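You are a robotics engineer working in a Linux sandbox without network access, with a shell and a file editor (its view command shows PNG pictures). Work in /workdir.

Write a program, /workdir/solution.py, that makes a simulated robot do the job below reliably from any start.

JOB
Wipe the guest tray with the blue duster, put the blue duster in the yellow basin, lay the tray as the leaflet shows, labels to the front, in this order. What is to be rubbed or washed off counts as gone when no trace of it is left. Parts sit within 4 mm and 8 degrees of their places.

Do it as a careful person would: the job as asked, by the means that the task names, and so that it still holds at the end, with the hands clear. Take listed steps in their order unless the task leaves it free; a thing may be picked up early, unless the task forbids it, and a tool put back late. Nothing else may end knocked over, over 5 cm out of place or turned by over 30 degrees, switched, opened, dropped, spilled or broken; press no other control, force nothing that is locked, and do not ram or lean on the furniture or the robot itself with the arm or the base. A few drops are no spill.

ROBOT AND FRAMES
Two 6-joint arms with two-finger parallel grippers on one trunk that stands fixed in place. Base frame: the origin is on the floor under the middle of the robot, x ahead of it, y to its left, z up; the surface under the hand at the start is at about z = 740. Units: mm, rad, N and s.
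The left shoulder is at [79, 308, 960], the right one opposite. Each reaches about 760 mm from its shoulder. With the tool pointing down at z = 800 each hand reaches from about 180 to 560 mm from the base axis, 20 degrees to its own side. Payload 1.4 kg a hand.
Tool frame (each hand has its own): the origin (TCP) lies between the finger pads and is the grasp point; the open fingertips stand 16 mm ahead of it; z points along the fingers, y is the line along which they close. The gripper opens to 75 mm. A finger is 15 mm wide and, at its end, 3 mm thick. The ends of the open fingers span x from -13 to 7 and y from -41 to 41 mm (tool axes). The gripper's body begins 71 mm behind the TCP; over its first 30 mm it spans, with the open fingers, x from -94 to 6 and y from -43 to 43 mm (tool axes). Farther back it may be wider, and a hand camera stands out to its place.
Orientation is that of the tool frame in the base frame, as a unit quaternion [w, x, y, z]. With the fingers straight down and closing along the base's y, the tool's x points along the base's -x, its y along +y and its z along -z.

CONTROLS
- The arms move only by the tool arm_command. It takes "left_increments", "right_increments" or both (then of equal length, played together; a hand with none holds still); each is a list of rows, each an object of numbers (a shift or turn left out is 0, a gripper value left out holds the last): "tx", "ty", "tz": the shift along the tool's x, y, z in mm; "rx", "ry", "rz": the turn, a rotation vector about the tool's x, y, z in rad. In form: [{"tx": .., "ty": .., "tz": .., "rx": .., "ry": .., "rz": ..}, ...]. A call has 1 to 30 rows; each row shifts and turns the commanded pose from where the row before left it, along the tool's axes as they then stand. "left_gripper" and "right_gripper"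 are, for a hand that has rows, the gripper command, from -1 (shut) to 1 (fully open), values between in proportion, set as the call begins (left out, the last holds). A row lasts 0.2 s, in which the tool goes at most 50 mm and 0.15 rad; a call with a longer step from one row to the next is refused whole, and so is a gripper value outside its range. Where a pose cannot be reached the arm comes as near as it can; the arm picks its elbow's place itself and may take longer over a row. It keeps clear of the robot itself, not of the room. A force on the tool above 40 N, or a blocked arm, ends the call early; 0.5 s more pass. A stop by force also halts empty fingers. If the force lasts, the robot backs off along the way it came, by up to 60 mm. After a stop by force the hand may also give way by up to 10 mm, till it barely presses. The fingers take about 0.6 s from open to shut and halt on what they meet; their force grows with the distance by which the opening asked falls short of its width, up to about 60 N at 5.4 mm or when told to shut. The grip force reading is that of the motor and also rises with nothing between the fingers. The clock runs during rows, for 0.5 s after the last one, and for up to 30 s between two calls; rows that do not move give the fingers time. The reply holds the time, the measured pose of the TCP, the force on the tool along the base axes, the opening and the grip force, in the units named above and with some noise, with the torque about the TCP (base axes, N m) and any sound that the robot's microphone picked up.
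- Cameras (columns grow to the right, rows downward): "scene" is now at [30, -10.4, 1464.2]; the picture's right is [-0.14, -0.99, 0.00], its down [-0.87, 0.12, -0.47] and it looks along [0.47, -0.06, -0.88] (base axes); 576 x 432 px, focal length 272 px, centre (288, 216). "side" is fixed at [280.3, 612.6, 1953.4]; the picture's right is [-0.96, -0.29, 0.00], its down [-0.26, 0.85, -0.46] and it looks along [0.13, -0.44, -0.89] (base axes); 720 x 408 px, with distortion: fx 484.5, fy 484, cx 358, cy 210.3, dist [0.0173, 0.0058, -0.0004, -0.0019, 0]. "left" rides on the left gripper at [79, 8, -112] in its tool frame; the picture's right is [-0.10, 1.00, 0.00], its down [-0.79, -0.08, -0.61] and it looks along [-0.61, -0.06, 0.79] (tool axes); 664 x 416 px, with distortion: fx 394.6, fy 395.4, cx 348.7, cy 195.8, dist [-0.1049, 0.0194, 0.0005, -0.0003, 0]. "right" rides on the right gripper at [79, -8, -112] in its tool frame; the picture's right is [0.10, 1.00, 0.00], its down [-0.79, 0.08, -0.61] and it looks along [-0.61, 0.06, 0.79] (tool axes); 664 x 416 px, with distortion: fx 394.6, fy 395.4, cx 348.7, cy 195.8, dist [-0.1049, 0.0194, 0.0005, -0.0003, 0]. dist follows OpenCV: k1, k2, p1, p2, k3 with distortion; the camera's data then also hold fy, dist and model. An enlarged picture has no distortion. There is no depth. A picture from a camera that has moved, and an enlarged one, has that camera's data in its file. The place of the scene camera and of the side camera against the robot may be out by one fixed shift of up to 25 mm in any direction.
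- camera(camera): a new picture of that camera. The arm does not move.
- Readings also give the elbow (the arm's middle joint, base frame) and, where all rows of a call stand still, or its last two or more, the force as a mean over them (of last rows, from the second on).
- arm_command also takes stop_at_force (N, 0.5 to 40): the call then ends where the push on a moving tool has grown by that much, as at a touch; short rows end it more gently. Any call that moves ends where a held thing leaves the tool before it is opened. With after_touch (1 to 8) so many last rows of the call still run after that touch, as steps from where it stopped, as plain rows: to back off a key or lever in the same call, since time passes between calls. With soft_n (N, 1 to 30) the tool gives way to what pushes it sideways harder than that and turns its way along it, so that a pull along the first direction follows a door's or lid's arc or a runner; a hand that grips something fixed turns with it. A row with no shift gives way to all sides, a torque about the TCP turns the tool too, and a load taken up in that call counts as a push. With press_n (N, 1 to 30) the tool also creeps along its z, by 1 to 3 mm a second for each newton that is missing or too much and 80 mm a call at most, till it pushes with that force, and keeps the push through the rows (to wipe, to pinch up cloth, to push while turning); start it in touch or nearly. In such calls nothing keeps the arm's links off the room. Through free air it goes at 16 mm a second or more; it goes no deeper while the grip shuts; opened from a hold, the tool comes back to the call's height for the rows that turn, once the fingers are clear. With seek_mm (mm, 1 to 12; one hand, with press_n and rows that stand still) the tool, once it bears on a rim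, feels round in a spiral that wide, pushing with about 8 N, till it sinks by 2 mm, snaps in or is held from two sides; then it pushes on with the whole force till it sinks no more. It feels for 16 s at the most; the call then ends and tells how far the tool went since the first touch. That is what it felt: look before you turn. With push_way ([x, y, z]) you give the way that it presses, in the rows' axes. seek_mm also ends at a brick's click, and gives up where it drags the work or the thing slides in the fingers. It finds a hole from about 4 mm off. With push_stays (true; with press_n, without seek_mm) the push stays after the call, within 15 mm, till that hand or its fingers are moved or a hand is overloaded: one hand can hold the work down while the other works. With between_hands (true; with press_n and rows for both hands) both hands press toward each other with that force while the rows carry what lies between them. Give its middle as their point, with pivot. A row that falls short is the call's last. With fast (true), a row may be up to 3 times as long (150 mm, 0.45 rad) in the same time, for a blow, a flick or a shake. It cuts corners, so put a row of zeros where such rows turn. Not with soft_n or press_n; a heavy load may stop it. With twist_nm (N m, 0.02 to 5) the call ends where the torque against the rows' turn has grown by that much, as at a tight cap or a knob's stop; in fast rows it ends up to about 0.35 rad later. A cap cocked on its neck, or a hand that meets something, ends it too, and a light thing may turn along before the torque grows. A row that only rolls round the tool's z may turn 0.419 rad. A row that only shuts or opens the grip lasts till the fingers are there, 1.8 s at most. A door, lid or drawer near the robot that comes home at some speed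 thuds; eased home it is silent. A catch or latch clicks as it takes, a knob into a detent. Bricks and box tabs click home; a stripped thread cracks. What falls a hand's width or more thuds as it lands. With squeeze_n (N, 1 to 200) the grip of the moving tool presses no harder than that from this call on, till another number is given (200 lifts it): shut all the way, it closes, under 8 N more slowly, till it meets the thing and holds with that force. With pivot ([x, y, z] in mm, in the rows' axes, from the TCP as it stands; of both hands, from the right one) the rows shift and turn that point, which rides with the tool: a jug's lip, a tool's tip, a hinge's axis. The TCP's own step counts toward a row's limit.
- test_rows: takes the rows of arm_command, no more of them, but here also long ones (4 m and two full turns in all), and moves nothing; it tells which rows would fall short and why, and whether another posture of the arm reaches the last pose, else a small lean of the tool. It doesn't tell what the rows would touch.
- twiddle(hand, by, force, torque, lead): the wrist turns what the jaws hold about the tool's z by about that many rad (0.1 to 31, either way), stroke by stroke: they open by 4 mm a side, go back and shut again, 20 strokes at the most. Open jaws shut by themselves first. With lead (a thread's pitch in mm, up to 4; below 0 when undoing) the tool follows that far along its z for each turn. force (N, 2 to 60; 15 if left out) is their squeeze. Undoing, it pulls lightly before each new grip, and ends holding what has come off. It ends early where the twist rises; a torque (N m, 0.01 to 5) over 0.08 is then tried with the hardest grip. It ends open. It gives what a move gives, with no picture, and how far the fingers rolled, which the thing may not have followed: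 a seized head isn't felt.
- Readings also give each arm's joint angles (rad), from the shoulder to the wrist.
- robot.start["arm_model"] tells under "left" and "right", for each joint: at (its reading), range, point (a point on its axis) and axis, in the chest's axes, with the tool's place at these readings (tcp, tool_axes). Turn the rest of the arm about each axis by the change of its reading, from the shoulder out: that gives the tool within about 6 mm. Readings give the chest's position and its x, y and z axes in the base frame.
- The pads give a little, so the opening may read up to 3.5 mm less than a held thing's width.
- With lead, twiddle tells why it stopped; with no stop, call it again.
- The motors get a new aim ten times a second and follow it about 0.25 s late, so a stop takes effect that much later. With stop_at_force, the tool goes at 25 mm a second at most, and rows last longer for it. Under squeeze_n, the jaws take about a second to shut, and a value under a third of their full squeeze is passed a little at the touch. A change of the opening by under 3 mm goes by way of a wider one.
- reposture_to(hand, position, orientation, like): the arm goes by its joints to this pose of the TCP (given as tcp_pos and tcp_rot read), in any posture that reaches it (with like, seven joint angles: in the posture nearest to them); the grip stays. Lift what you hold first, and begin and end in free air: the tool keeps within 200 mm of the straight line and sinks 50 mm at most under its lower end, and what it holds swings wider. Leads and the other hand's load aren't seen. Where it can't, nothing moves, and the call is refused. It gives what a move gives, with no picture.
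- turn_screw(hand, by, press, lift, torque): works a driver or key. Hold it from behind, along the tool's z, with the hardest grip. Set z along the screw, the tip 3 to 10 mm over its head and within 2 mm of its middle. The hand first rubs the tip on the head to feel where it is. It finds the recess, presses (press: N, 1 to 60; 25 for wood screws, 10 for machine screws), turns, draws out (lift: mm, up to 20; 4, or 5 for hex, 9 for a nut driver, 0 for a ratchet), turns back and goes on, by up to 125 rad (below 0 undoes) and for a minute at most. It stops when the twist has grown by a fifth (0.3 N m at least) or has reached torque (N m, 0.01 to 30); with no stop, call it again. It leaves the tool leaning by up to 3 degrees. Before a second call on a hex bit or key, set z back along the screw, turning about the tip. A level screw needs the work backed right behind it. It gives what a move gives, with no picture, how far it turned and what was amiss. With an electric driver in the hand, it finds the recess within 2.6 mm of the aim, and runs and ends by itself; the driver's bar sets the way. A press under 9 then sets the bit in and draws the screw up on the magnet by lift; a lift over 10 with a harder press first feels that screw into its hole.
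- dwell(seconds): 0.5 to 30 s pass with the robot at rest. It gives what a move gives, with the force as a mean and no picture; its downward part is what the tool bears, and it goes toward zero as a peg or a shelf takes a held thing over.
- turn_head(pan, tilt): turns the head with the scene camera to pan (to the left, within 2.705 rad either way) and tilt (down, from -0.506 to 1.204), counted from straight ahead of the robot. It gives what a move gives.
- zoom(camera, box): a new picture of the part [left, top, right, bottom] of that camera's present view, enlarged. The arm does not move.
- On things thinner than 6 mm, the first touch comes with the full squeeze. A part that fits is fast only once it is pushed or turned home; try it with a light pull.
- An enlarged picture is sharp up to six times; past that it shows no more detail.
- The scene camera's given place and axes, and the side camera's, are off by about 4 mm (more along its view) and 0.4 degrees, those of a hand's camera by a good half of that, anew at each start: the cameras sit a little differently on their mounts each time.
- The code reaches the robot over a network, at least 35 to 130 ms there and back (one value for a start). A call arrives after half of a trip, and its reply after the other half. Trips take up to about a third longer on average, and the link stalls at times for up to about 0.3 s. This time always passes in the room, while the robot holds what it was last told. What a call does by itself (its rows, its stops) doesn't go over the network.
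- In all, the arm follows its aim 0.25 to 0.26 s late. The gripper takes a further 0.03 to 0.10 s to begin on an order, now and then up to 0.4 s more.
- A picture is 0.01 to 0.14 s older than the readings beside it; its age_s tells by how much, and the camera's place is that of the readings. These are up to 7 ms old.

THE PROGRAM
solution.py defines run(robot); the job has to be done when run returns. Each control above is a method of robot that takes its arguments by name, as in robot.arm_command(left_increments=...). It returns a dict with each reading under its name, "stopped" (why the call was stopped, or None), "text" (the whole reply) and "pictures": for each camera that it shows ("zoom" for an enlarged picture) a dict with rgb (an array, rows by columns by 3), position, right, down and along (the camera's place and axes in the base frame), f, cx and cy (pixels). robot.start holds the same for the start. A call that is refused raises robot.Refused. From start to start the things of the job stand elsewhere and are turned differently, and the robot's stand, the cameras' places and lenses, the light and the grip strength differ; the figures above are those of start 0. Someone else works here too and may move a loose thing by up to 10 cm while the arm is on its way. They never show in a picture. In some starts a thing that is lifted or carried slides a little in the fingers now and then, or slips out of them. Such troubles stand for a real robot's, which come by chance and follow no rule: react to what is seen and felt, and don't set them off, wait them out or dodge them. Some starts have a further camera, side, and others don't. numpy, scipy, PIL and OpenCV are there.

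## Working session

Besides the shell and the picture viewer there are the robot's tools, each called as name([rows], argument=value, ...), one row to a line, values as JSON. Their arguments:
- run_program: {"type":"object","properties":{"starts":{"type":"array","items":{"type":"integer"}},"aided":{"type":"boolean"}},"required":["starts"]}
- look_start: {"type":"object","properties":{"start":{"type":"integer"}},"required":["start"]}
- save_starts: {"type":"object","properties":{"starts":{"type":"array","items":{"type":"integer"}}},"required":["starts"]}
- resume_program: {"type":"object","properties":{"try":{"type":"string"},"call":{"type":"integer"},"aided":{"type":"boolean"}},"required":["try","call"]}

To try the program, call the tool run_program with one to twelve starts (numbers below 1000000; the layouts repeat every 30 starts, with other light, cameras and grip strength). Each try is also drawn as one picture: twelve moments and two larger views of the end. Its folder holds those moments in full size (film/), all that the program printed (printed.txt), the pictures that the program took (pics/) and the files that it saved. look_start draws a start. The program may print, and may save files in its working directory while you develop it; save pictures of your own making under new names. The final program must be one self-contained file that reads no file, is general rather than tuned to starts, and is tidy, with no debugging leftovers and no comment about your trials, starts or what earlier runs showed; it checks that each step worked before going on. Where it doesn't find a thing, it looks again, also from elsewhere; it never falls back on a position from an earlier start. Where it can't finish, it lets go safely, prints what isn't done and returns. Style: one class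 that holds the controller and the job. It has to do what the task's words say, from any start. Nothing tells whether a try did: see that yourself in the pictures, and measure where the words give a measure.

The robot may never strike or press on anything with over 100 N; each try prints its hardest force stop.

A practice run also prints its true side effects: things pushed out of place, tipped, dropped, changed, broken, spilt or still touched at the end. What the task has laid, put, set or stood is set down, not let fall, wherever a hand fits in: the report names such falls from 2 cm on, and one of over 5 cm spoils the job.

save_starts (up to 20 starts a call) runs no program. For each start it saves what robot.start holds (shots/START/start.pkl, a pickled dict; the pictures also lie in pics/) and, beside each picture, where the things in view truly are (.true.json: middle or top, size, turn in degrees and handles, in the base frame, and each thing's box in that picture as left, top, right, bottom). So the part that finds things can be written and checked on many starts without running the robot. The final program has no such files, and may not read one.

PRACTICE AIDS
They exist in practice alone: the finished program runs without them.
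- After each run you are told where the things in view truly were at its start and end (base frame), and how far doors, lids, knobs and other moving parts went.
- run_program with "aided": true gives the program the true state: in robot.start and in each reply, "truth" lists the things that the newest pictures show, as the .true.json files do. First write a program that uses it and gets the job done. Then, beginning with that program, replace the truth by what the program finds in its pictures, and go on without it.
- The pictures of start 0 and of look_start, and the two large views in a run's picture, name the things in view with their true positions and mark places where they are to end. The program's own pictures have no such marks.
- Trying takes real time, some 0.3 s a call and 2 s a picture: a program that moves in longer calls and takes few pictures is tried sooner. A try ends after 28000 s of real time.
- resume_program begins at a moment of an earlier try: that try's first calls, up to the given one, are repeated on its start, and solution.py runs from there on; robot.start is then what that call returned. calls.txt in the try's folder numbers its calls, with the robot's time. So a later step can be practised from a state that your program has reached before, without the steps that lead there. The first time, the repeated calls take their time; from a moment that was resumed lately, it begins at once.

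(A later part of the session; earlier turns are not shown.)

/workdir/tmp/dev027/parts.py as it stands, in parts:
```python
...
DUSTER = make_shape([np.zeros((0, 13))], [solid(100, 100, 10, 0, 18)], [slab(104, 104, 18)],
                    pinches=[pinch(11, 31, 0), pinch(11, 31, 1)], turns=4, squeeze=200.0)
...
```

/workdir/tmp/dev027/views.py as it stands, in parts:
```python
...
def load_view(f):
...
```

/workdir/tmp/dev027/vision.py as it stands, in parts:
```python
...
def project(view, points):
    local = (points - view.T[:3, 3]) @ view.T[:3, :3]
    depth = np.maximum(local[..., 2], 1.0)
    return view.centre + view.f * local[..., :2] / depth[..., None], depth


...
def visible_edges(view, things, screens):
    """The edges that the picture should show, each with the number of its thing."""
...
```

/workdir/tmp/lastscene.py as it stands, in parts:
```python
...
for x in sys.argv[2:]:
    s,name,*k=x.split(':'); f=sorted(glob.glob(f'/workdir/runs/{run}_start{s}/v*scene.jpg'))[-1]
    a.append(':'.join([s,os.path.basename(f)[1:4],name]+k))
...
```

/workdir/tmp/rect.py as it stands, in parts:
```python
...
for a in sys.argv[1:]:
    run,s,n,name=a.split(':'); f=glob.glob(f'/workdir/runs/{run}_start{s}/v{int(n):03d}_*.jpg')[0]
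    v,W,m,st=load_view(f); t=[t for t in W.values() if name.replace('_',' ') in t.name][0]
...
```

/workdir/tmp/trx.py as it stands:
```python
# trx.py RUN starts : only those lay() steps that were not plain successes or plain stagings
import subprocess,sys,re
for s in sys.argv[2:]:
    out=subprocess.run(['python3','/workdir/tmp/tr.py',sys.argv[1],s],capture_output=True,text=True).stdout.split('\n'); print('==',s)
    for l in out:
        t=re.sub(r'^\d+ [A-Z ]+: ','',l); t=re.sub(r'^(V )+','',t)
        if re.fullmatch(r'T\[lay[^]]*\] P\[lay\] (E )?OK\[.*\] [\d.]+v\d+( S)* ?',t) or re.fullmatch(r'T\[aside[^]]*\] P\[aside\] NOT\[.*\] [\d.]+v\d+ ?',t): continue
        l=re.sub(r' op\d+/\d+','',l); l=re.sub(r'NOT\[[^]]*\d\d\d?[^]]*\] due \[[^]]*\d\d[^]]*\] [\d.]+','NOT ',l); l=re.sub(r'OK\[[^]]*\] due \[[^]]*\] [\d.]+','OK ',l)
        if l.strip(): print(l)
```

View /workdir/tmp/a.png

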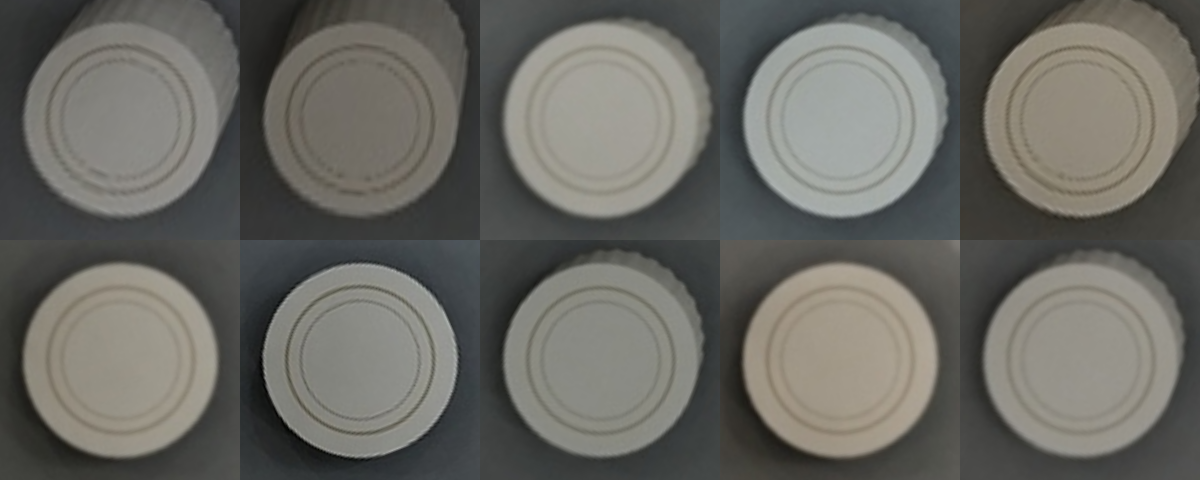

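```bash
cd /workdir && cat > tmp/at.py <<'E'
# at.py RUN start:NNN|last:x,y[:half mm] ... : crops round a place, raw beside overlay
from views import *
run=sys.argv[1]; tiles=[]
for a in sys.argv[2:]:
    s,n,xy,*k=a.split(':')
    f=sorted(glob.glob(f'/workdir/runs/{run}_start{s}/v*scene.jpg'))[-1] if n=='last' else glob.glob(f'/workdir/runs/{run}_start{s}/v{int(n):03d}_*.jpg')[0]
    v,W,m,st=load_view(f)
    px,dp=project(v,np.r_[[float(c) for c in xy.split(',')],770]); r=int((float(k[0]) if k else 110)*v.f/dp); S=300/(2*r)
    M=np.array([[S,0,150-S*px[0]],[0,S,150-S*px[1]]]); im=cv2.warpAffine(v.rgb*200/np.percentile(v.rgb,98),M,(300,300),flags=cv2.INTER_CUBIC).clip(0,255).astype(np.uint8); ov=im.copy()
    T=[x for x in W.values() if x.T is not None and x.shape is not DUSTER]; e=visible_edges(v,T,T+v.blinds)
    for p in e.pixels@M[:,:2].T+M[:,2]: cv2.circle(ov,tuple(np.rint(p).astype(int).tolist()),1,(255,0,0),-1)
    cv2.putText(im,a+' '+os.path.basename(f)[:4],(3,12),0,.4,(255,0,0)); tiles.append(np.hstack([im,ov]))
if len(tiles)%2: tiles.append(0*tiles[0])
cv2.imwrite('/workdir/tmp/a.png',np.vstack([np.hstack(tiles[k:k+2]) for k in range(0,len(tiles),2)])[:,:,::-1])
E
./py ../tmp/at.py 027 81:last:514,381:140 86:last:545,95 61:last:452,187:130 78:last:344,117 83:last:300,110 74:last:388,127 89:last:623,-224 69:last:400,0:300
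```

```text
(no output)
```

View /workdir/tmp/a.png

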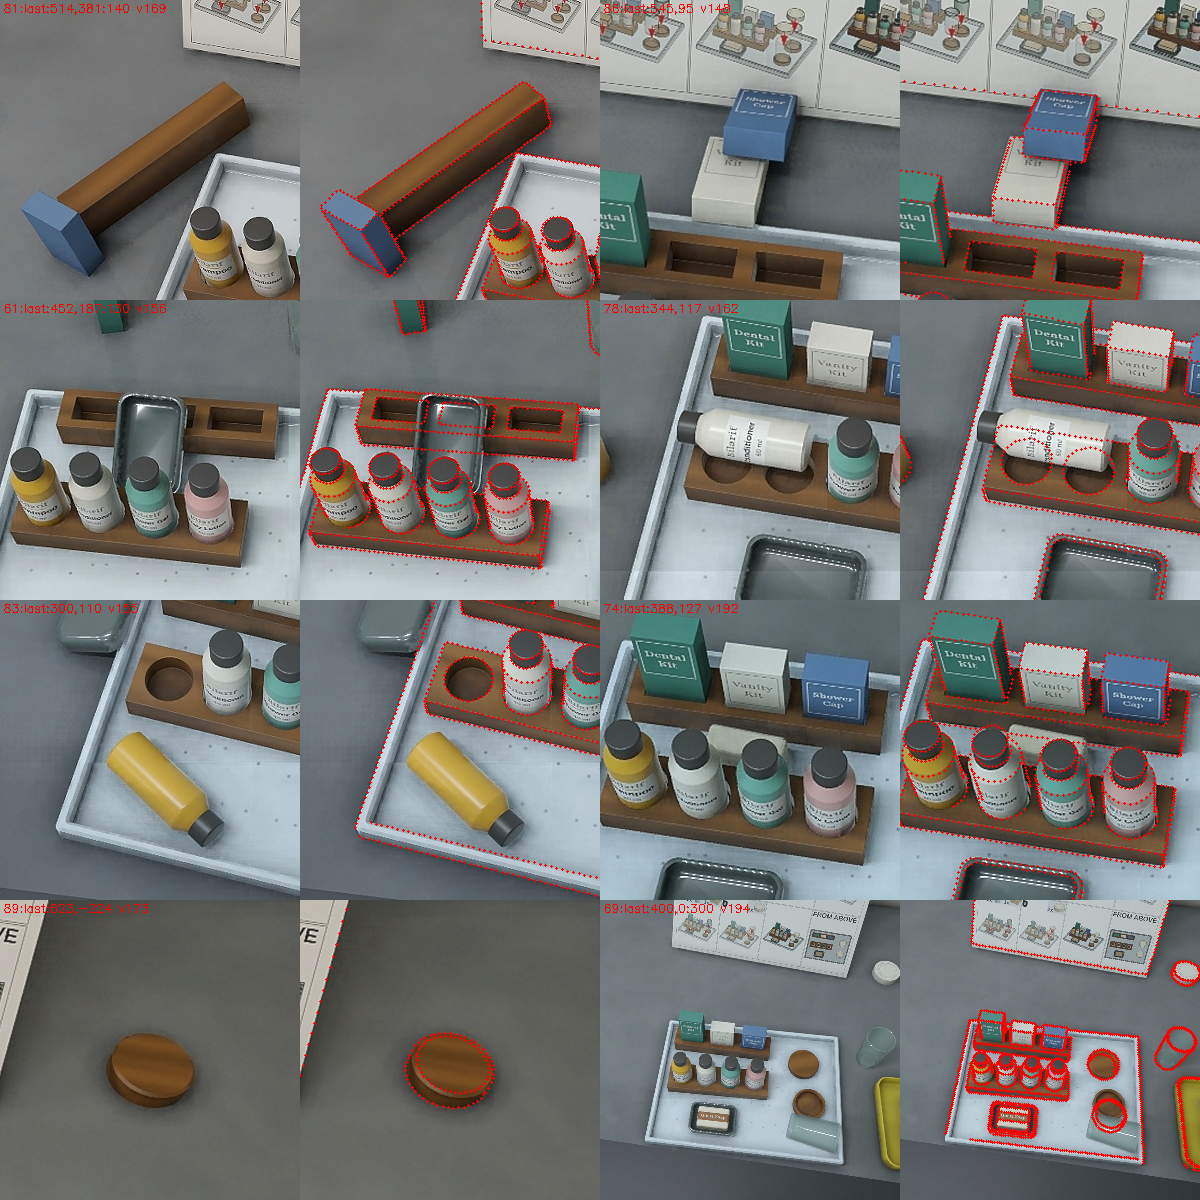

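```bash
cd /workdir && for s in 89 69 83; do echo == $s; python3 tmp/trx.py 027 $s | cut -c1-180 | tail -42; done
```

```text
== 89
== 89
S 
167 FRONT COASTER: T[lay R c2.4 w60 tilt25] P[lay] F(front coasterv036) 
184 FRONT COASTER: S LYINGv037 T[aside R c13.3 w60 tilt55] Txv039 NOT v039 
202 FRONT COASTER: T[lay R c2.7 w60 tilt25] Txv040 NOT v040 
212 FRONT COASTER: T[aside R c13.2 w60 tilt55] Txv042 NOT v042 
224 FRONT COASTER: T[lay R c2.7 w60 tilt25] Txv043 NOT v043 
232 FRONT COASTER: T[aside R c13.2 w60 tilt55] Txv045 NOT v045 
246 FRONT COASTER: T[lay R c2.7 w60 tilt25] Txv046 NOT v046 
254 FRONT COASTER: T[aside R c13.2 w60 tilt55] Txv048 NOT v048 
266 FRONT COASTER: T[lay R c2.7 w60 tilt25] Txv049 NOT v049 
276 FRONT COASTER: T[aside R c13.2 w60 tilt55] Txv051 NOT v051 S 
292 VANITY KIT: T[aside L c4.7 w22 tilt35] P[aside] <<0.  12. -12.  -8.] F [0.2, -0.5, -1.4] gap 31.1  heard: thud>> F(vanity kitv054) 
312 VANITY KIT: S LYINGv055 T[aside L c9.1 w45 tilt25] P[aside] NOT v059 
387 SHOWER CAP: T[lay L c1.5 w22 tilt10] P[lay] F(shower capv068) 
406 SHOWER CAP: S T[lay L c0.4 w22 tilt10] P[lay] E OK v076 
497 FRONT COASTER: T[lay R c2.7 w60 tilt25] Txv084 NOT v084 
507 FRONT COASTER: T[aside R c13.3 w60 tilt55] Txv086 NOT v086 S 
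601 SHAMPOO: T[lay L c0.0 w35 tilt0] P[lay] F(shampoov102) 
620 SHAMPOO: S LYINGv103 T[aside L c69.9 w35 tilt0] P[aside] NOT v107 
728 BODY LOTION: T[lay L c0.0 w35 tilt0] P[lay] <<ng left the tool; the commanded pose is now the measured one>> F(body lotionv120) 
744 BODY LOTION: S T[lay L c0.0 w35 tilt0] P[lay] E OK v130 
807 FRONT COASTER: T[lay R c2.7 w60 tilt25] Txv131 NOT v131 
818 FRONT COASTER: T[aside R c13.3 w60 tilt55] Txv133 NOT v133 S V 
882 SOAP: T[lay L c2.6 w38 tilt15] F(soapv143) sxv143 Txv143 
894 SOAP: S T[lay L c2.6 w38 tilt15] P[lay] F(soapv146) 
925 SOAP: S V V T[aside R c123.6 w58 tilt20] P[aside] NOT v153 
977 SOAP: V V T[aside L c16.5 w38 tilt25] P[aside] <<ng left the tool; the commanded pose is now the measured one>> F(soapv157) 
1008 BACK GLASS: T[lay R c0.0 w53 tilt0] P[lay] << -2.  0. -7. -5.] F [-1.0, -0.4, -0.8] gap 62.1  heard: thud>> F(back glassv159) 
1028 BACK GLASS: S T[lay R c0.0 w53 tilt1] Txv163 NOT v163 
1054 BACK GLASS: S T[lay R c0.0 w53 tilt1] P[lay] E OK v171 
1112 SOAP: V F(soapv172) sxv172 
1121 SOAP: S V F(soapv174) sxv174 LYINGv177 T[lay L c8.2 w38 tilt45] P[lay] OK v183 
1191 FRONT COASTER: T[lay R c2.7 w60 tilt25]
== 69
== 69
S 
47 BOTTLE STAND: T[lay L c1.1 w52 tilt0] P[lay] <<11.   9.   5. -14.] F [-0.5, 0.8, 0.2] gap 61.5  heard: thud>> F(bottle standv012) 
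64 BOTTLE STAND: S T[lay L c1.6 w52 tilt13] P[lay] OK v019 
108 SOAP DISH: T[lay L c3.8 w58 tilt30] P[lay] NOT[-2.7 0.8 0 ] due [0.7 2.8] 0.4v025 
139 SOAP DISH: T[nudge L c2.7 w58 tilt0] Txv026 OK v026 
145 BACK COASTER: T[lay R c1.2 w60 tilt0] P[lay] F(back coasterv031) 
173 SOAP DISH: T[nudge L c2.7 w58 tilt0] Txv033 OK v033 
186 CARTON RACK: OK v033 
188 BACK COASTER: S T[aside R c9.7 w60 tilt26] Txv035 NOT v035 
241 FRONT COASTER: T[lay L c1.9 w60 tilt15] P[lay] <<-9.   4.   9.   5.] F [1.0, -1.5, 0.4] gap 69.2  heard: thud>> F(front coasterv043) 
261 FRONT COASTER: S T[lay L c2.8 w60 tilt0] P[lay] OK v049 
297 BACK COASTER: T[nudge R c2.8 w60 tilt0] OK v052 S 
439 DENTAL KIT: T[aside L c5.1 w22 tilt40] P[aside] << 10. -11.  -2.  -9.] F [0.6, 1.1, 0.5] gap 31.6  heard: thud>> F(dental kitv072) 
458 DENTAL KIT: S LYINGv073 T[aside L c72.9 w45 tilt20] P[aside] NOT v077 
514 SOAP DISH: T[nudge L c2.8 w4 tilt5] Txv082 OK v082 
520 DENTAL KIT: T[lay L c0.0 w22 tilt0] P[lay] E E OK v090 
667 SHOWER GEL: V T[lay L c0.8 w24 tilt0] P[lay] <<. -5.  6. -3. -7.] F [-1.2, 1.7, -1.6] gap 33.0  heard: thud>> F(shower gelv109) 
691 SHOWER GEL: S LYINGv110 T[aside L c4.9 w35 tilt40] P[aside] <<433.   27. -972.] F [-0.5, -1.4, -0.1] gap 31.5  heard: thud>> <<ng left the tool; the commanded pose is now the m
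719 SHOWER GEL: S LYINGv113 V V T[aside L c5.1 w35 tilt45] P[aside] NOT v119 
860 BODY LOTION: T[lay L c1.0 w24 tilt10] P[lay] E NOT[0 1.7 0 ] due [2.9 0.7] 0.7v141 
905 VANITY KIT: OK v141 
907 BODY LOTION: OK v141 
933 SOAP DISH: T[nudge L c3.8 w4 tilt0] Txv147 OK v147 
942 CARTON RACK: T[nudge L c3.1 w40 tilt0] Txv148 OK v148 
950 SOAP DISH: T[nudge L c3.8 w4 tilt0] Txv149 OK v149 
958 CARTON RACK: OK v149 
988 DENTAL KIT: T[lay L c0.0 w22 tilt0] P[lay] E E OK v161 
1044 SOAP DISH: T[nudge L c3.8 w4 tilt0] Txv162 OK v162 S 
1058 SOAP: T[aside L c5.2 w58 tilt0] P[aside] <<ng left the tool; the commanded pose is now the measured one>> F(soapv165) 
1075 SOAP: S T[aside L c5.2 w58 tilt5] P[aside] NOT v170 
1140 BACK GLASS: T[lay R c0.0 w53 tilt0] P[lay] E E E E P[lay] E E E E P[lay] ixv188 S F(back coasterv189) LYINGv189 P[aside] 
1275 FRONT GLASS: T[lay R c0.1 w53 tilt10] P[lay] <<.   8.  -7.  -8.] F [-0.4, -0.5, -0.3] gap 63.0  heard: thud>> F(front glassv193) 
1294 FRONT GLASS: S F(front coasterv194) 
1305 FRONT COASTER: T[nudge R c3.0 w60 tilt10] OK v197 
1334 FRONT GLASS: T[lay R c3.2 w53 tilt38] Txv198 NOT v198 
1344 FRONT GLASS: T[lay R c6.2 w53 tilt30] P[lay] <<ng left the tool; the commanded pose is now the measured one>> F(front glassv200) 
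1362 VANITY KIT: T[lay L c0.6 w22 tilt0]
== 83
== 83
S 
9 CARTON RACK: T[lay L c2.2 w40 tilt20] P[lay] <<ng left the tool; the commanded pose is now the measured one>> F(carton rackv006) 
32 CARTON RACK: S T[lay L c2.0 w40 tilt25] P[lay] <<ng left the tool; the commanded pose is now the measured one>> F(carton rackv009) 
59 CARTON RACK: S T[lay L c1.7 w40 tilt20] P[lay] OK v016 
105 BOTTLE STAND: T[lay L c0.6 w52 tilt0] P[lay] NOT[-0.3 -2.4 0 ] due [-2.4 0.6] 0.0v022 
135 BOTTLE STAND: T[nudge L c1.7 w52 tilt0] OK v025 
157 SOAP DISH: T[lay L c1.3 w58 tilt5] P[lay] F(soap dishv027) 
174 SOAP DISH: S LYINGv028 V NOT v029 
191 BACK COASTER: T[lay R c1.2 w60 tilt0] P[lay] F(back coasterv034) 
217 BOTTLE STAND: T[nudge L c1.7 w52 tilt0] Txv036 OK v036 
230 BACK COASTER: S T[aside R c93.2 w60 tilt5] Txv038 NOT v038 
245 BACK COASTER: T[aside R c93.4 w60 tilt3] P[aside] ixv041 P[aside] F(back coasterv043) sxv043 
280 BACK COASTER: S T[lay R c1.2 w60 tilt0] P[lay] OK v049 
315 BOTTLE STAND: T[nudge L c1.7 w52 tilt0] OK v052 
337 FRONT COASTER: T[lay R c9.7 w6 tilt50] P[lay] << 14.  -4.  -7.  -5.] F [0.9, 0.2, 0.1] gap 14.1  heard: thud>> F(front coasterv054) 
357 FRONT COASTER: S T[lay R c1.4 w60 tilt0] P[lay] OK v061 
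396 SOAP DISH: V NOT v062 
408 SOAP DISH: V NOT v063 S 
424 VANITY KIT: T[lay L c2.3 w22 tilt10] P[lay] << 6.  -9.   8.  -9.] F [2.8, -0.6, 0.3] gap 31.1  heard: thud>> F(vanity kitv066) 
445 VANITY KIT: S T[lay L c0.3 w22 tilt7] P[lay] E OK v075 
543 DENTAL KIT: T[aside L c4.4 w22 tilt35] P[aside] <<  1.  17.   9.   2.] F [1.2, 0.4, 0.3] gap 31.2  heard: thud>> F(dental kitv084) 
562 DENTAL KIT: S LYINGv085 T[aside L c71.3 w22 tilt30] P[aside] NOT v089 
663 BOTTLE STAND: T[nudge R c1.9 w52 tilt0] Txv101 OK v101 
672 SOAP DISH: V NOT v102 S 
910 SHAMPOO: T[lay L c0.0 w35 tilt0] P[lay] F(shampoov141) 
932 SHAMPOO: S 
999 SHAMPOO: S 
1063 SHAMPOO: S
```

```bash
cd /workdir && cat dev/detect.py
```

```text
# ---------------------------------------------------------------- finding things

SEARCH_AREA = ((130, 900), (-750, 900))


def level_grid(area, step, z):
    (x0, x1), (y0, y1) = area
    x, y = np.meshgrid(np.arange(x0, x1, step), np.arange(y0, y1, step), indexing="ij")
    return np.stack([x, y, np.full(x.shape, z)], -1)


def table_colour(view, screens=()):
    """The commonest colour in the middle of the table, where nothing stands on it or hides it."""
    places = level_grid(((230, 740), (-520, 680)), 8, TABLE).reshape(-1, 3)
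    pixels = project(view, places)[0]
    shown = in_frame(view, pixels) & unobstructed(view.T[:3, 3], places, np.zeros(len(places)), screens)
    for thing in screens:
        if thing.shape is TRAY or thing.shape is BASIN:
            shown &= distance(places, thing.shape.solids[1], thing.T) > 20
    colours = sample(view.smooth, pixels[None, shown if shown.sum() > 50 else slice(None)])[0]
    typical = np.median(colours, 0)
    for reach in (0.3, 0.2, 0.15):
        misses = np.abs(np.log((colours + 4) / (typical + 4))).max(1)
        typical = np.median(colours[misses <= max(reach, misses.min())], 0)
    return typical


def colour_maps(view, screens=()):
    """For each known colour, how likely each pixel has it; the maps are half the picture's size."""
    logs = np.log((cv2.pyrDown(view.rgb) + 4) / (table_colour(view, screens) + 4)).astype(np.float32)
    red, blue, light = logs[..., 0] - logs[..., 1], logs[..., 2] - logs[..., 1], logs[..., 1]
    maps = {}
    for name, (r, b, level, level_spread) in COLOURS.items():
        size, angle = float(np.hypot(r, b)), np.arctan2(b, r)
        c, s = float(np.cos(angle)), float(np.sin(angle))
        along, across = 0.018 + 0.2 * size, 0.018 + 0.07 * size
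        miss = (((c * red + s * blue - size) / along) ** 2 + ((c * blue - s * red) / across) ** 2
                + ((light - level) / level_spread) ** 2)
        maps[name] = (1 + miss / 8) ** -5.5 / (along * across * level_spread)
    total = sum(maps.values()) + 0.5
    return {name: likelihood / total for name, likelihood in maps.items()}


def silhouette(view, thing, scale=1.0):
    pixels = project(view, apply(thing.T, thing.shape.skin[:, :3]))[0]
    return cv2.convexHull(np.rint(pixels * scale).astype(np.int32))


def unclaimed(view, maps, sought, things):
    """The map of a thing's colour, made undecided where others stand and on areas too large for it."""
    likelihood = maps[sought.colour]
    size = int(1.1 * sought.shape.radius * view.f / (view.T[2, 3] - TABLE))
    taken = np.uint8(cv2.morphologyEx(cv2.blur(likelihood, (5, 5)), cv2.MORPH_OPEN, np.ones((size, size))) > 0.3)
    covered = np.zeros_like(taken)
    for thing in things:
        if thing.shape is not TRAY:
            alike = sought.colour in (thing.colour, "white", "slate")
            cv2.fillConvexPoly(taken if alike else covered, silhouette(view, thing, 0.5), 1)
    likelihood = np.maximum(likelihood, covered * np.float32(0.3))
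    return np.where(cv2.dilate(taken, np.ones((3, 3))), np.float32(0.3), likelihood)


def probe(view, image, places, offsets):
    """The values of a half-size map at each offset from each place."""
    a, b = (np.float32(v @ view.T[:3, :3]) for v in (places - view.T[:3, 3], offsets))
    scale = np.float32(view.f / 2) / (a[:, 2:] + b[:, 2])
    columns, rows = ((a[:, k, None] + b[:, k]) * scale + np.float32(view.centre[k] / 2) for k in (0, 1))
    return np.concatenate([cv2.remap(image, columns[k:k + 30000], rows[k:k + 30000], cv2.INTER_LINEAR)
                           for k in range(0, len(places), 30000)])


def colour_scores(view, likelihood, shape, rest, places, yaws):
    """For places and turns: how much more of its colour a shape would cover than lie beside it."""
    skin = shape.skin[shape.tinted & (shape.skin[:, 3:] @ rest[2, :3] > -0.5)]
    skin = skin[np.linspace(0, len(skin) - 1, min(len(skin), 71)).astype(int)]
    footprint = apply(rest, shape.skin[:, :3])
    outward = rz(np.arange(16) * np.pi / 8 + 0.13)[:, :, 0]
    beside = (footprint[(footprint @ outward.T).argmax(0)] + 9 * outward) * [1, 1, 0]
    beside = np.r_[beside, (beside + np.roll(beside, 1, 0)) / 2]
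    outward = np.r_[outward, unit(outward + np.roll(outward, 1, 0))]
    beside, outward = np.r_[beside, beside + footprint[:, 2].max() * UP], np.r_[outward, -outward] + 0.1 * UP
    sight = np.float32(unit(view.T[:3, 3] - places))

    def mean(points, normals):
        facing = np.clip(sight @ np.float32(normals.T), -0.04, 0.25) + np.float32(0.041)
        return dot(probe(view, likelihood, places, points), facing) / facing.sum(1)

    return np.array([mean(apply(T @ rest, skin[:, :3]), skin[:, 3:] @ (T @ rest)[:3, :3].T)
                     - 0.7 * mean(apply(T, beside), apply(T, outward)) for T in pose(rz(yaws))]).T


def best_poses(scores, places, yaws, apart, period, count, least):
    """The highest scoring level poses that differ from each other."""
    found = []
    while len(found) < count and scores.max() > least:
        i, j = np.unravel_index(scores.argmax(), scores.shape)
        found.append(flat(*places[i], yaws[j]))
        close = np.linalg.norm(places - places[i], axis=1) < apart
        scores[np.ix_(close, np.abs(wrap(yaws - yaws[j], period)) < 0.45)] = least
    return found


def propose(view, likelihood, shape, rest, area, count):
    """The most promising poses of a shape that lies in this way."""
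    step = np.clip(shape.radius / 20, 3.5, 10)
    places = level_grid(area, step, TABLE).reshape(-1, 3)
    size = int((0.7 if shape is BASIN else 0.3) * shape.radius * view.f / (view.T[2, 3] - TABLE)) + 1
    near = cv2.dilate(cv2.blur(likelihood, (5, 5)), np.ones((size, size)))
    places = places[probe(view, near, places, apply(rest, shape.middle[None]))[:, 0] > 0.5]
    if not len(places):
        return []
    turns = shape.turns if abs(rest[2, 2]) > 0.9 else ONE_WAY
    yaws = np.zeros(1) if turns == ROUND else np.arange(0, 2 * np.pi / turns - 0.01, np.pi / 24)
    rough = colour_scores(view, likelihood, shape, rest, places, yaws[::6]).max(1)
    places = places[np.argsort(-rough)[:700]]
    scores = colour_scores(view, likelihood, shape, rest, places, yaws)
    return [T @ rest for T in best_poses(scores, places, yaws, 3.5 * step, 2 * np.pi / turns, count, 0.2)]


def fit_free(view, thing, screens, shift):
    """Fits a thing that may have shifted and tipped in any way."""
    turn = shift / max(0.6 * thing.shape.radius, 25)
    return fit(view, [thing], screens, middle_of(thing), spread(shift, shift, shift, turn, turn, turn))


def fit_level(view, thing, screens, shift):
    """Fits a thing that, unless it leans, may only have slid and turned on what it stands on."""
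    if leans(thing.T):
        return fit_free(view, thing, screens, shift)
    x, y, turn = level_spread(thing, shift)
    return fit(view, [thing], screens, middle_of(thing), spread(x, y, 0.01, 1e-4, 1e-4, turn))


def outweighs(result, rival, shape, margin):
    """Whether a fit has clearly more edges found than its rival, beyond those that chance would give."""
    gain = sum(sign * each.count * (each.support - 0.5 * shape.crisp) for sign, each in ((1, result), (-1, rival)))
    return gain > margin * max(result.count, rival.count)


def share_shown(view, thing, result):
    return result.count / len(contour(thing.shape, thing.T, view.T[:3, 3])[0])


def refit(view, thing, screens, shift):
    """A level fit. A holder with a row of like holes is also tried further along its length."""
    best = fit_level(view, thing, screens, shift)
    others = [screen for screen in screens if screen is not thing]
    doubtful = ((thing.shape is STAND or thing.shape is RACK) and best.support < 0.85
                and share_shown(view, thing, best) > 0.35)
    for slide in (-60, -45, -30, -15, 15, 30, 45, 60) if doubtful else ():
        trial = Record(shape=thing.shape, T=thing.T @ flat(slide, 0, 0))
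        result = fit_level(view, trial, others, 4.0)
        if outweighs(result, best, thing.shape, 0.03):
            best, result.motion = result, result.motion @ trial.T @ inv(thing.T)
    return best


def separation(a, b):
    """How far two things are apart, if they are near; below zero where they would stand in one another."""
    if np.linalg.norm(middle_of(a) - middle_of(b)) > a.shape.radius + b.shape.radius:
        return np.inf
    gaps = []
    for p, q in ((a, b), (b, a)):
        points = np.r_[p.shape.skin[:, :3], (p.shape.skin[:, :3] + p.shape.middle) / 2, p.shape.edges[:, :3]]
        gaps += [distance(apply(p.T, points), body, q.T).min() for body in q.shape.solids]
    return min(gaps)


def overlap(a, b):
    return separation(a, b) < -3 or np.linalg.norm(middle_of(a) - middle_of(b)) < 8


def support_level(place, known):
    """The height of the table, or of the floor of the tray or the basin, at this place."""
    for thing in known:
        if thing.shape is TRAY or thing.shape is BASIN:
            body = thing.shape.solids[0]
            if (np.abs(apply(inv(thing.T), place)[:2]) < [body.length / 2, body.width / 2]).all():
                return thing.T[2, 3] + thing.shape.floor
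    return TABLE


def merit_of(view, trial, result, tint):
    """How well a picture bears out a pose, by the edges of a fit and by the colour."""
    shown = share_shown(view, trial, result)
    return result.support / trial.shape.crisp * min(0.65 + 0.5 * tint, 1) * min(0.4 + shown, 1)


def resting_poses(view, likelihood, thing, known, rests, area, count):
    """Poses in which a thing may stand or lie level, each with its merit."""
    found = []
    for rest in rests:
        for T in propose(view, likelihood, thing.shape, rest, area, count):
            trial = Record(shape=thing.shape, colour=thing.colour, T=T)
            trial.T[2, 3] += support_level(middle_of(trial), known) - TABLE
            result = fit_level(view, trial, known + view.blinds, 4 + thing.shape.radius / 60)
            trial.T = result.motion @ trial.T
            turn = trial.T @ inv(rest)
            trial.tint = colour_scores(view, likelihood, thing.shape, rest, turn[None, :3, 3],
                                       np.array([heading(turn)]))[0, 0]
            trial.merit = merit_of(view, trial, result, trial.tint)
            found.append(trial)
    return found


def lowered(view, shape, T):
    """A pose, or each of many, moved along the line of sight until the shape touches the table."""
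    sight = view.T[:3, 3] - apply(T, shape.middle)
    return shifted(T, (TABLE - lowest(shape, T))[..., None] * sight / sight[..., 2:])


def bed_down(view, trial, known):
    """Moves a pose along the line of sight to lie as low as it can; tells whether it rests on other things."""
    trial.T, sight = lowered(view, trial.shape, trial.T), view.T[:3, 3] - middle_of(trial)
    for _ in range(40):
        gap = min(separation(trial, other) for other in known)
        if gap > -2:
            break
        trial.T = shifted(trial.T, -gap * sight / sight[2])
    return gap < 7


def outline_scores(view, likelihood, shape, poses):
    """For poses of any kind: how much more of its colour a shape would cover than lie around it."""
    pixels, depth = project(view, apply(poses, shape.skin[:, :3]))
    facing = (shape.skin[:, 3:] @ apply(inv(poses), view.T[:3, 3]).T).T > dot(shape.skin[:, 3:], shape.skin[:, :3])
    shown, ways = facing & shape.tinted, rz(np.arange(16) * np.pi / 8)[:, :2, 0]
    around = np.take_along_axis(pixels, (pixels @ ways.T).argmax(1)[..., None], 1) + 3.5 * view.f / depth.mean() * ways
    around = np.hstack([share * around + (1 - share) * np.roll(around, 1, 1) for share in (0.25, 0.5, 0.75)])
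    return (dot(sample(likelihood, pixels / 2), shown) / (shown.sum(1) + 1e-6)
            - 0.7 * sample(likelihood, around / 2).mean(1))


def tipped_poses(view, likelihood, shape, place):
    """Poses near a place, turned in all ways, whose outlines fit the colour best, and their scores."""
    R = np.array([rz(yaw) @ rx(tilt) @ rz(spin) for tilt in np.arange(0.17, np.pi, 0.35)
                  for yaw in np.arange(0, 2 * np.pi, 0.35 / np.sin(tilt))
                  for spin in np.arange(1 if shape.turns == ROUND else 8) * np.pi / 8])
    rng, places = np.random.default_rng(0), np.tile(place, (len(R), 1))
    for shift, turn, count in ((7.0, 0.0, 200), (3.5, 0.07, 100), (2.0, 0.04, 60)):
        steps = np.repeat([shift, turn], 3) * np.r_[np.zeros((1, 6)), rng.standard_normal((20, 6))]
        R = Rotation.from_rotvec(steps[:, 3:]).as_matrix()[:, None] @ R
        poses = lowered(view, shape, pose(R, places + steps[:, None, :3] - R @ shape.middle))
        scores = np.array([outline_scores(view, likelihood, shape, each) for each in poses])
        best = np.argsort(-scores.max(0))[:count]
        poses, scores = poses[scores.argmax(0)[best], best], scores.max(0)[best]
        R, places = poses[:, :3, :3], apply(poses, shape.middle)
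    return poses, scores


def propped_poses(view, likelihood, seed, known):
    """Poses near a seed in which a thing would lie on or against others, each with its merit."""
    poses, tints = tipped_poses(view, likelihood, seed.shape, middle_of(seed))
    found = [Record(shape=seed.shape, colour=seed.colour, T=T, tint=tint)
             for T, tint in zip([seed.T, *poses], [seed.tint, *tints])]
    for shift, count in ((4.5, 12), (4.0, 6), (2.0, 6)):
        for trial in found:
            bed_down(view, trial, known)
            result = fit_free(view, trial, known + view.blinds, shift)
            trial.T = result.motion @ trial.T
            trial.merit = merit_of(view, trial, result, trial.tint)
        found = sorted(found, key=lambda trial: -trial.merit)[:count]
    for trial in found:
        trial.merit -= 0.08 if bed_down(view, trial, known) else 0.4
    return found


def fallen_poses(view, likelihood, thing, known, area, count):
    """Poses in which a thing may have come to rest after a fall, each with its merit."""
    found = resting_poses(view, likelihood, thing, known, thing.shape.rests, area, count)
    seeds = []
    for trial in sorted(found, key=lambda trial: -trial.merit - trial.tint):
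        if len(seeds) < 3 and all(np.linalg.norm(middle_of(trial) - middle_of(seed)) > 40 for seed in seeds):
            seeds.append(trial)
    for seed in seeds:
        gap = min(separation(seed, other) for other in known)
        if gap < 25 and (seed.merit < 0.85 or gap < -3):
            found += propped_poses(view, likelihood, seed, known)
    return found


def find(view, maps, missing, known, area=SEARCH_AREA):
    """Gives those of the missing things that the picture shows their poses; the clearest go first."""
    missing, known = list(missing), list(known)
    for least, count, fallen in ((0.9, 3, False), (0.8, 5, False), (0.58, 4, True), (0.65, 7, False)):
        found = []
        for kind in {(id(thing.shape), thing.colour): thing for thing in missing
                     if thing.strayed or not fallen}.values():
            number = count * sum(thing.shape is kind.shape and thing.colour == kind.colour for thing in missing)
            likelihood = unclaimed(view, maps, kind, known)
            found += (fallen_poses(view, likelihood, kind, known, area, number) if fallen
                      else resting_poses(view, likelihood, kind, known, kind.shape.rests[:1], area, number))
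        for trial in sorted(found, key=lambda trial: -trial.merit - 0.1 * (trial.T[2, 2] > 0.9999)):
            takers = [thing for thing in missing if thing.shape is trial.shape and thing.colour == trial.colour]
            if takers and trial.merit > least and not any(overlap(trial, other) for other in known):
                misses = sum(np.linalg.norm(place - middle_of(trial)) < 15 for place in takers[0].missed_at)
                if misses < (4 if leans(trial.T) else 2):
                    takers[0].T, takers[0].doubt = trial.T, 2.5
                    missing = [thing for thing in missing if thing is not takers[0]]
                    known.append(takers[0])


def find_tray(view, maps, tray):
    """Finds the tray and corrects the camera's height and lean, so that it lies on the table."""
    mask = cv2.morphologyEx(cv2.medianBlur(maps["tray"], 3), cv2.MORPH_CLOSE, np.ones((13, 13)))
    mask = np.dstack([100 + 100 * cv2.pyrUp(mask)] * 3)
    masked = Record(rgb=mask, smooth=mask, T=view.T, f=view.f, centre=view.centre)
    eye, trials = view.T[:3, 3], []
    for T in propose(view, maps["tray"], TRAY, np.eye(4), SEARCH_AREA, 2):
        points, outward = TRAY.edges[:, :3], TRAY.edges[:, 6:9]
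        averted = (dot(outward, points) > 0) & (dot(outward, unit(apply(inv(T), eye) - points)) < 0.1)
        rim = Record(edges=TRAY.edges[averted], wall=TRAY.wall, screens=[])
        depth = np.outer(*[np.r_[unit(T[:3, 3] - eye), 0, 0, 0]] * 2)
        trial = Record(T=T)
        for picture, trial.shape, prior in (
                (masked, rim, spread(10, 10, 5, 0.001, 0.001, 0.06) + 25 ** 2 * depth),
                (masked, rim, spread(4, 4, 3, 0.004, 0.004, 0.01) + 12 ** 2 * depth),
                (view, TRAY, spread(1, 1, 1, 0.007, 0.007, 0.003) + 5 ** 2 * depth)):
            result = fit(picture, [trial], [PLATE], trial.T[:3, 3], prior)
            trial.T, trial.support = result.motion @ trial.T, result.support
        trials.append(trial)
    best = max(trials, key=lambda trial: trial.support, default=None)
    if best and best.support > 0.7 * TRAY.crisp:
        lean = twist(np.r_[0, 0, 0, np.cross(best.T[:3, 2], UP)], eye)
        level = lean @ best.T
        view.T = shifted(lean @ view.T, (TABLE - level[2, 3]) * UP)
        away = level[:2, 1] @ level[:2, 3] > 0
        tray.T = flat(*level[:2, 3], TABLE, heading(level) + (0 if away else np.pi))


def find_leaflet(view, leaflet):
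    """Finds the leaflet by its margin, which is brighter than what lies around it."""
    light = np.log(cv2.pyrDown(view.smooth).min(-1) + 10)
    points, outward = LEAFLET.edges[::2, :3], LEAFLET.edges[::2, 6:9]

    def contrast(places, R, chosen):
        inner, outer = (probe(view, light, places, (points + d * outward)[chosen] @ R.T) for d in (-4, 5))
        return np.tanh((inner - outer) / 0.15).mean(1)

    places = level_grid(SEARCH_AREA, 4, TABLE).reshape(-1, 3)
    rough = contrast(places, rz(-np.pi / 2), np.abs(points[:, 0]) < 45)
    places = places[np.argsort(-rough)[:2500]]
    yaws = np.arange(-0.5, 0.5, 0.02) - np.pi / 2
    scores = np.array([contrast(places, R, slice(None)) for R in rz(yaws)]).T
    for T in best_poses(scores, places, yaws, 20, 2 * np.pi, 3, 0.3):
        trial = Record(shape=LEAFLET, T=T)
        result = fit_level(view, trial, [PLATE], 4.0)
        if result.support > 0.6 * LEAFLET.crisp:
            leaflet.T = result.motion @ T
            return
```

```bash
cd /workdir && for r in 021 022 024 025 027; do for d in runs/${r}_start*; do n=$(grep -c "left the tool" $d/trace.txt); echo -n "$(basename $d | cut -d_ -f2 | cut -c6-):$n "; done; echo; done; grep -n "strayed\|DROP\|find " runs/027_start89/trace.txt | head -20; grep -n "strayed.*coaster\|DROP.*coaster\|find .*coaster" runs/027_start69/trace.txt | cut -c1-150 | head -20; cat dev/labels.py
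```

```text
0:0 1:0 10:3 13:1 15:0 16:0 17:3 2:0 21:0 25:1 3:0 7:1 
10:0 17:0 2:0 21:0 25:0 3:0 
31:0 32:0 33:1 34:0 35:0 36:0 40:0 41:2 44:0 45:1 47:0 55:1 
37:1 38:0 39:1 42:0 43:0 46:0 48:0 49:0 50:0 52:0 59:0 60:0 
61:0 66:0 69:3 74:0 78:0 81:0 83:2 84:2 86:1 87:0 88:1 89:2 
7:   find basin:[ 236. -239.  754.]
8:   find carton rack:[393. 386. 755.] bottle stand:[201. 462. 752.] soap dish:[511. 434. 749.] back coaster:[ 396. -149.  748.] front coaster:[ 631. -300.  748.] vanity kit:[621. 360. 777.] shower cap:[484. 196. 777.] dental kit:[204. 639. 790.] conditioner:- shower gel:[313. 309. 788.] shampoo:[497. 139. 787.] body lotion:[510. 329. 788.] soap:[471. 613. 751.] back glass:[ 520. -182.  783.] front glass:[506. -28. 782.] back cover:[ 450. -373.  748.] front cover:[ 433. -271.  748.]
19:   find conditioner:-
34:   find conditioner:-
39:   find conditioner:-
44:   find conditioner:-
50:   find conditioner:[183. 314. 788.]
179:DROP front coaster [ 571. -205.  863.]
188:   find front coaster:[ 623. -231.  748.]LYING[  -0.    0. -100.]
194:   strayed front coaster [ 624. -232.  748.] [  -0.    0. -100.] 
198:   strayed front coaster [ 623. -232.  748.] [  -0.    0. -100.] FLIP
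208:   strayed front coaster [ 623. -231.  748.] [  0.  -0. 100.] FLIP
216:   strayed front coaster [ 624. -232.  748.] [  -0.    0. -100.] 
220:   strayed front coaster [ 623. -231.  748.] [  -0.    0. -100.] FLIP
228:   strayed front coaster [ 623. -232.  748.] [  0.  -0. 100.] FLIP
238:   strayed front coaster [ 624. -232.  748.] [  -0.    0. -100.] 
242:   strayed front coaster [ 623. -232.  748.] [  -0.    0. -100.] FLIP
250:   strayed front coaster [ 623. -232.  748.] [  0.  -0. 100.] FLIP
258:   strayed front coaster [ 624. -232.  748.] [  -0.    0. -100.] 
262:   strayed front coaster [ 624. -232.  748.] [  -0.    0. -100.] FLIP
8:   find carton rack:[459. 298. 755.] bottle stand:[245. 292. 752.] soap dish:[656. 308. 749.] back coaster:[ 525. -409.  748.] front coaster:[561.  
168:DROP back coaster [ 474. -209.  875.]
194:   find back coaster:[ 450. -179.  763.]LEANS[-24.  43. -87.]
199:   strayed back coaster [ 453. -180.  759.] [-23.  42. -88.] FLIP
209:   strayed back coaster [ 451. -178.  758.] [ 15. -55.  82.] 
256:DROP front coaster [344. -72. 873.]
267:   find front coaster:[343. -79. 752.]
273:   strayed front coaster [343. -79. 752.] [ -0.   0. 100.] 
277:   strayed front coaster [342. -79. 752.] [ -0.   0. 100.] 
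1265:   find back coaster:[ 394. -109.  752.]LYING[  -0.    0. -100.]
1304:   find front coaster:[ 310. -122.  752.] front glass:[ 248. -124.  787.]LEANS[-16. -98.   8.]
1312:   strayed front coaster [ 309. -123.  752.] [  0.   0. 100.] 
1316:   strayed front coaster [ 309. -122.  752.] [  0.   0. 100.] 


# ---------------------------------------------------------------- labels
# A labelled thing keeps a score for each way in which its label may sit: the first row for even
# turns about its z, the second for the same with the thing upside down.

LABEL_LINES = (([51, 52, 53, 54], 0.72), ([31, 32, 33], 0.37))
LABEL_TINTS = {"yellow": (-0.255, 0.8), "white": (-0.015, 0.043), "green": (0.41, 0.066), "pink": (-0.246, 0.0)}


def label_angles(thing):
    return np.arange(thing.label.shape[1]) * 2 * np.pi / thing.label.shape[1]


def overturned(shape):
    return pose(ON_HEAD, (0, 0, 2 * shape.middle[2]))


def seen_surface(view, thing, T, points, normals, screens):
    """Logarithms of the colours on a grid of surface points, and how squarely each is seen."""
    world = apply(T, points.reshape(-1, 3))
    pixels, eye = project(view, world)[0], view.T[:3, 3]
    facing = dot(normals.reshape(-1, 3) @ T[:3, :3].T, unit(eye - world))
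    shown = (facing > 0.18) & in_frame(view, pixels)
    if shown.any():
        shown[shown] = unobstructed(eye, world[shown], np.full(shown.sum(), id(thing)), screens)
    grid = points.shape[:2]
    return np.log(sample(view.rgb, pixels.reshape(grid + (2,))) + 4), (facing * shown).reshape(grid)


def wrapper_scores(view, thing, screens, in_row=False):
    """Scores for the turns of a bottle's label, by its ends or, seen from the front, by its lines.

    In the row of its neighbours, where its turn is roughly known, only the lines can be trusted.
    """
    angles, heights = label_angles(thing), np.r_[20:26, 31:56, 61:68]
    normals = np.broadcast_to(-rz(angles)[:, :, 1], (len(heights), len(angles), 3))
    logs, facing = seen_surface(view, thing, thing.T, 17.5 * normals + heights[:, None, None] * UP, normals, screens)
    ahead = normals[0] @ unit(apply(inv(thing.T), view.T[:3, 3]) * [1, 1, 0])
    apart = np.abs(wrap(angles - angles[:, None]))

    def contrast(image, rows, others):
        """By column: how much higher the image is in some rows than in others, and a weight."""
        a, b = ((facing > 0) & np.isin(heights, chosen)[:, None] for chosen in (rows, others))
        step = (image * a).sum(0) / (a.sum(0) + 1e-6) - (image * b).sum(0) / (b.sum(0) + 1e-6)
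        return step, np.clip(1.5 * ahead - 0.4, 0, 1) * (a.sum(0) > min(len(rows) - 1, 8)) * (b.sum(0) > 2)

    tint = np.array(LABEL_TINTS[thing.colour])
    paleness = (logs[..., [0, 2]] - logs[..., 1:2]) @ tint / (tint @ tint)
    pale, weights = contrast(paleness, np.r_[31:56], np.r_[20:26, 61:68])
    scores = (apart < np.radians(70.5)) @ (weights * np.clip(3 * pale - 1.5, -1, 1))
    frontal = weights.sum() > 30 and pale @ weights > 0.8 * weights.sum()
    if in_row:
        scores, frontal = 0 * scores, ahead[thing.label[0].argmax()] > 0.8
    for rows, half_angle in LABEL_LINES if frontal else ():
        ink, shown = contrast(-logs.mean(-1), rows, [35, 36, 37, 45, 46])
        if (shown > 0).sum() > 55:
            ink = gaussian_filter1d(ink * (shown > 0), 1.5, mode="wrap")
            low, high = np.percentile(ink[shown > 0.2], [8, 85 - 25 * half_angle])
            scores += (apart < half_angle) @ (shown * np.clip((2 * ink - low - high) / (high - low + 0.01), -1, 1))
    return np.array([scores, np.zeros(len(angles))])


def print_score(view, thing, T, screens):
    """How well the picture shows the print of a carton or the soap, were the thing turned to T."""
    face = thing.shape.face
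    points = level_grid(np.c_[-face.half, face.half], 0.5, 0)
    logs, facing = seen_surface(view, thing, T @ face.frame, points, np.broadcast_to(UP, points.shape), screens)
    shown = cv2.erode(np.float32(facing > 0), np.ones((5, 5)))
    if shown.mean() < 0.3:
        return 0.0

    def detail(image):
        blurred = [cv2.GaussianBlur(np.float32(image * shown), (0, 0), size)
                   / (cv2.GaussianBlur(shown, (0, 0), size) + 1e-4) for size in (1.2, 6)]
        return (blurred[0] - blurred[1]) * shown

    ink = sum((points[..., 0] > x0) & (points[..., 0] < x1) & (points[..., 1] > y0) & (points[..., 1] < y1)
              for x0, x1, y0, y1 in face.boxes) * (-1 if thing.colour == "white" and thing.shape is not SOAP else 1)
    seen, wanted = np.pad(detail(logs.mean(-1)), 4), detail(ink)
    match = cv2.matchTemplate(seen, wanted, cv2.TM_CCORR).max() / np.linalg.norm(wanted)
    likeness = match / np.sqrt((seen ** 2).sum() + 0.004 ** 2 * shown.sum())
    return 40 * (likeness - 0.3) * shown.mean() * min(2.5 * facing.max(), 1)


def read_label(view, thing, screens, in_row=False):
    """Adds what the picture shows of a thing's label to what is known, the older counting less."""
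    if thing.shape is BOTTLE:
        scores = wrapper_scores(view, thing, screens, in_row)
    elif thing.shape.face:
        scores = np.array([[print_score(view, thing, thing.T @ flip @ pose(rz(angle)), screens)
                            for angle in label_angles(thing)] for flip in (np.eye(4), overturned(thing.shape))])
    else:
        return
    thing.label = scores + thing.label * (1 - min(np.ptp(scores) / 40, 0.3))


def ring_depth(view, cover, T, screens):
    """How plainly the top of a cover at T shows its printed ring; not a number if it is out of sight."""
    points = np.arange(18.5, 25.6, 0.5)[:, None, None] * rz(np.arange(36) * np.pi / 18)[:, :, 0] + 15.8 * UP
    logs, facing = seen_surface(view, cover, T, points, np.broadcast_to(UP, points.shape), screens)
    light, shown = logs.mean(-1), facing.min(0) > 0.45
    depths = np.minimum(light[:5].max(0), light[-5:].max(0)) - light[4:-4].min(0)
    return np.median(depths[shown]) if shown.sum() > 17 else np.nan


def other_way_up(view, thing, screens):
    """Whether the picture shows that a hollow thing lies the other way up than is thought."""
    flipped = Record(shape=thing.shape, T=thing.T @ overturned(thing.shape))
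    if thing.shape is COVER:
        return ring_depth(view, thing, thing.T, screens) < 0.05 or ring_depth(view, thing, flipped.T, screens) > 0.08
    others = [screen for screen in screens if screen is not thing]
    return thing.label is None and outweighs(*(fit_level(view, each, others, 1.5) for each in (flipped, thing)),
                                             thing.shape, 0.04)


def settle_label(thing):
    """Turns the pose of a standing box upside down if its label says so."""
    if thing.shape.face and thing.label[1].max() > thing.label[0].max() + 3:
        thing.T, thing.label = thing.T @ overturned(thing.shape), thing.label[::-1].copy()


def label_guess(thing):
    """The likeliest turn of the label about the thing's z, and its spread."""
    weights = np.exp(thing.label[0] - thing.label[0].max())
    mean = weights @ np.exp(1j * label_angles(thing)) / weights.sum()
    return np.angle(mean), np.sqrt(max(2 - 2 * abs(mean), 0))


def label_known(thing):
    return thing.label is None or label_guess(thing)[1] < (0.09 if thing.shape is BOTTLE else 0.4)


def loosen_label(thing):
    """Allows for a bottle having rolled a little between the fingers."""
    if thing.shape is BOTTLE and label_known(thing):
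        thing.label[0] = -0.5 * (wrap(label_angles(thing) - label_guess(thing)[0]) / 0.075) ** 2


def label_turns(thing):
    """The turns from its home pose in which a thing would be as the leaflet shows, for all that is known."""
    if thing.label is not None and label_guess(thing)[1] < 1.0:
        return np.array([-label_guess(thing)[0]])
    return np.arange(thing.shape.turns) * 2 * np.pi / thing.shape.turns


def label_outlooks(thing):
    """Places, counted from a thing, from which a camera would learn most about its label."""
    if thing.shape is BOTTLE:
        ways = -rz(label_guess(thing)[0] + np.array([-1.1, 1.1]))[:, :, 1]
    else:
        ways = np.outer([-1, 1], thing.shape.face.frame[:3, 2])
    return 170 * (ways @ thing.T[:3, :3].T + UP)


def forget(thing):
    """Gives up a thing's pose, and with it what was known of its label."""
    thing.strayed, thing.last, thing.T = thing.T is not None, thing.T, None
    thing.label = np.zeros((2, 180)) if thing.shape is BOTTLE else np.zeros((2, 2)) if thing.shape.face else None
```

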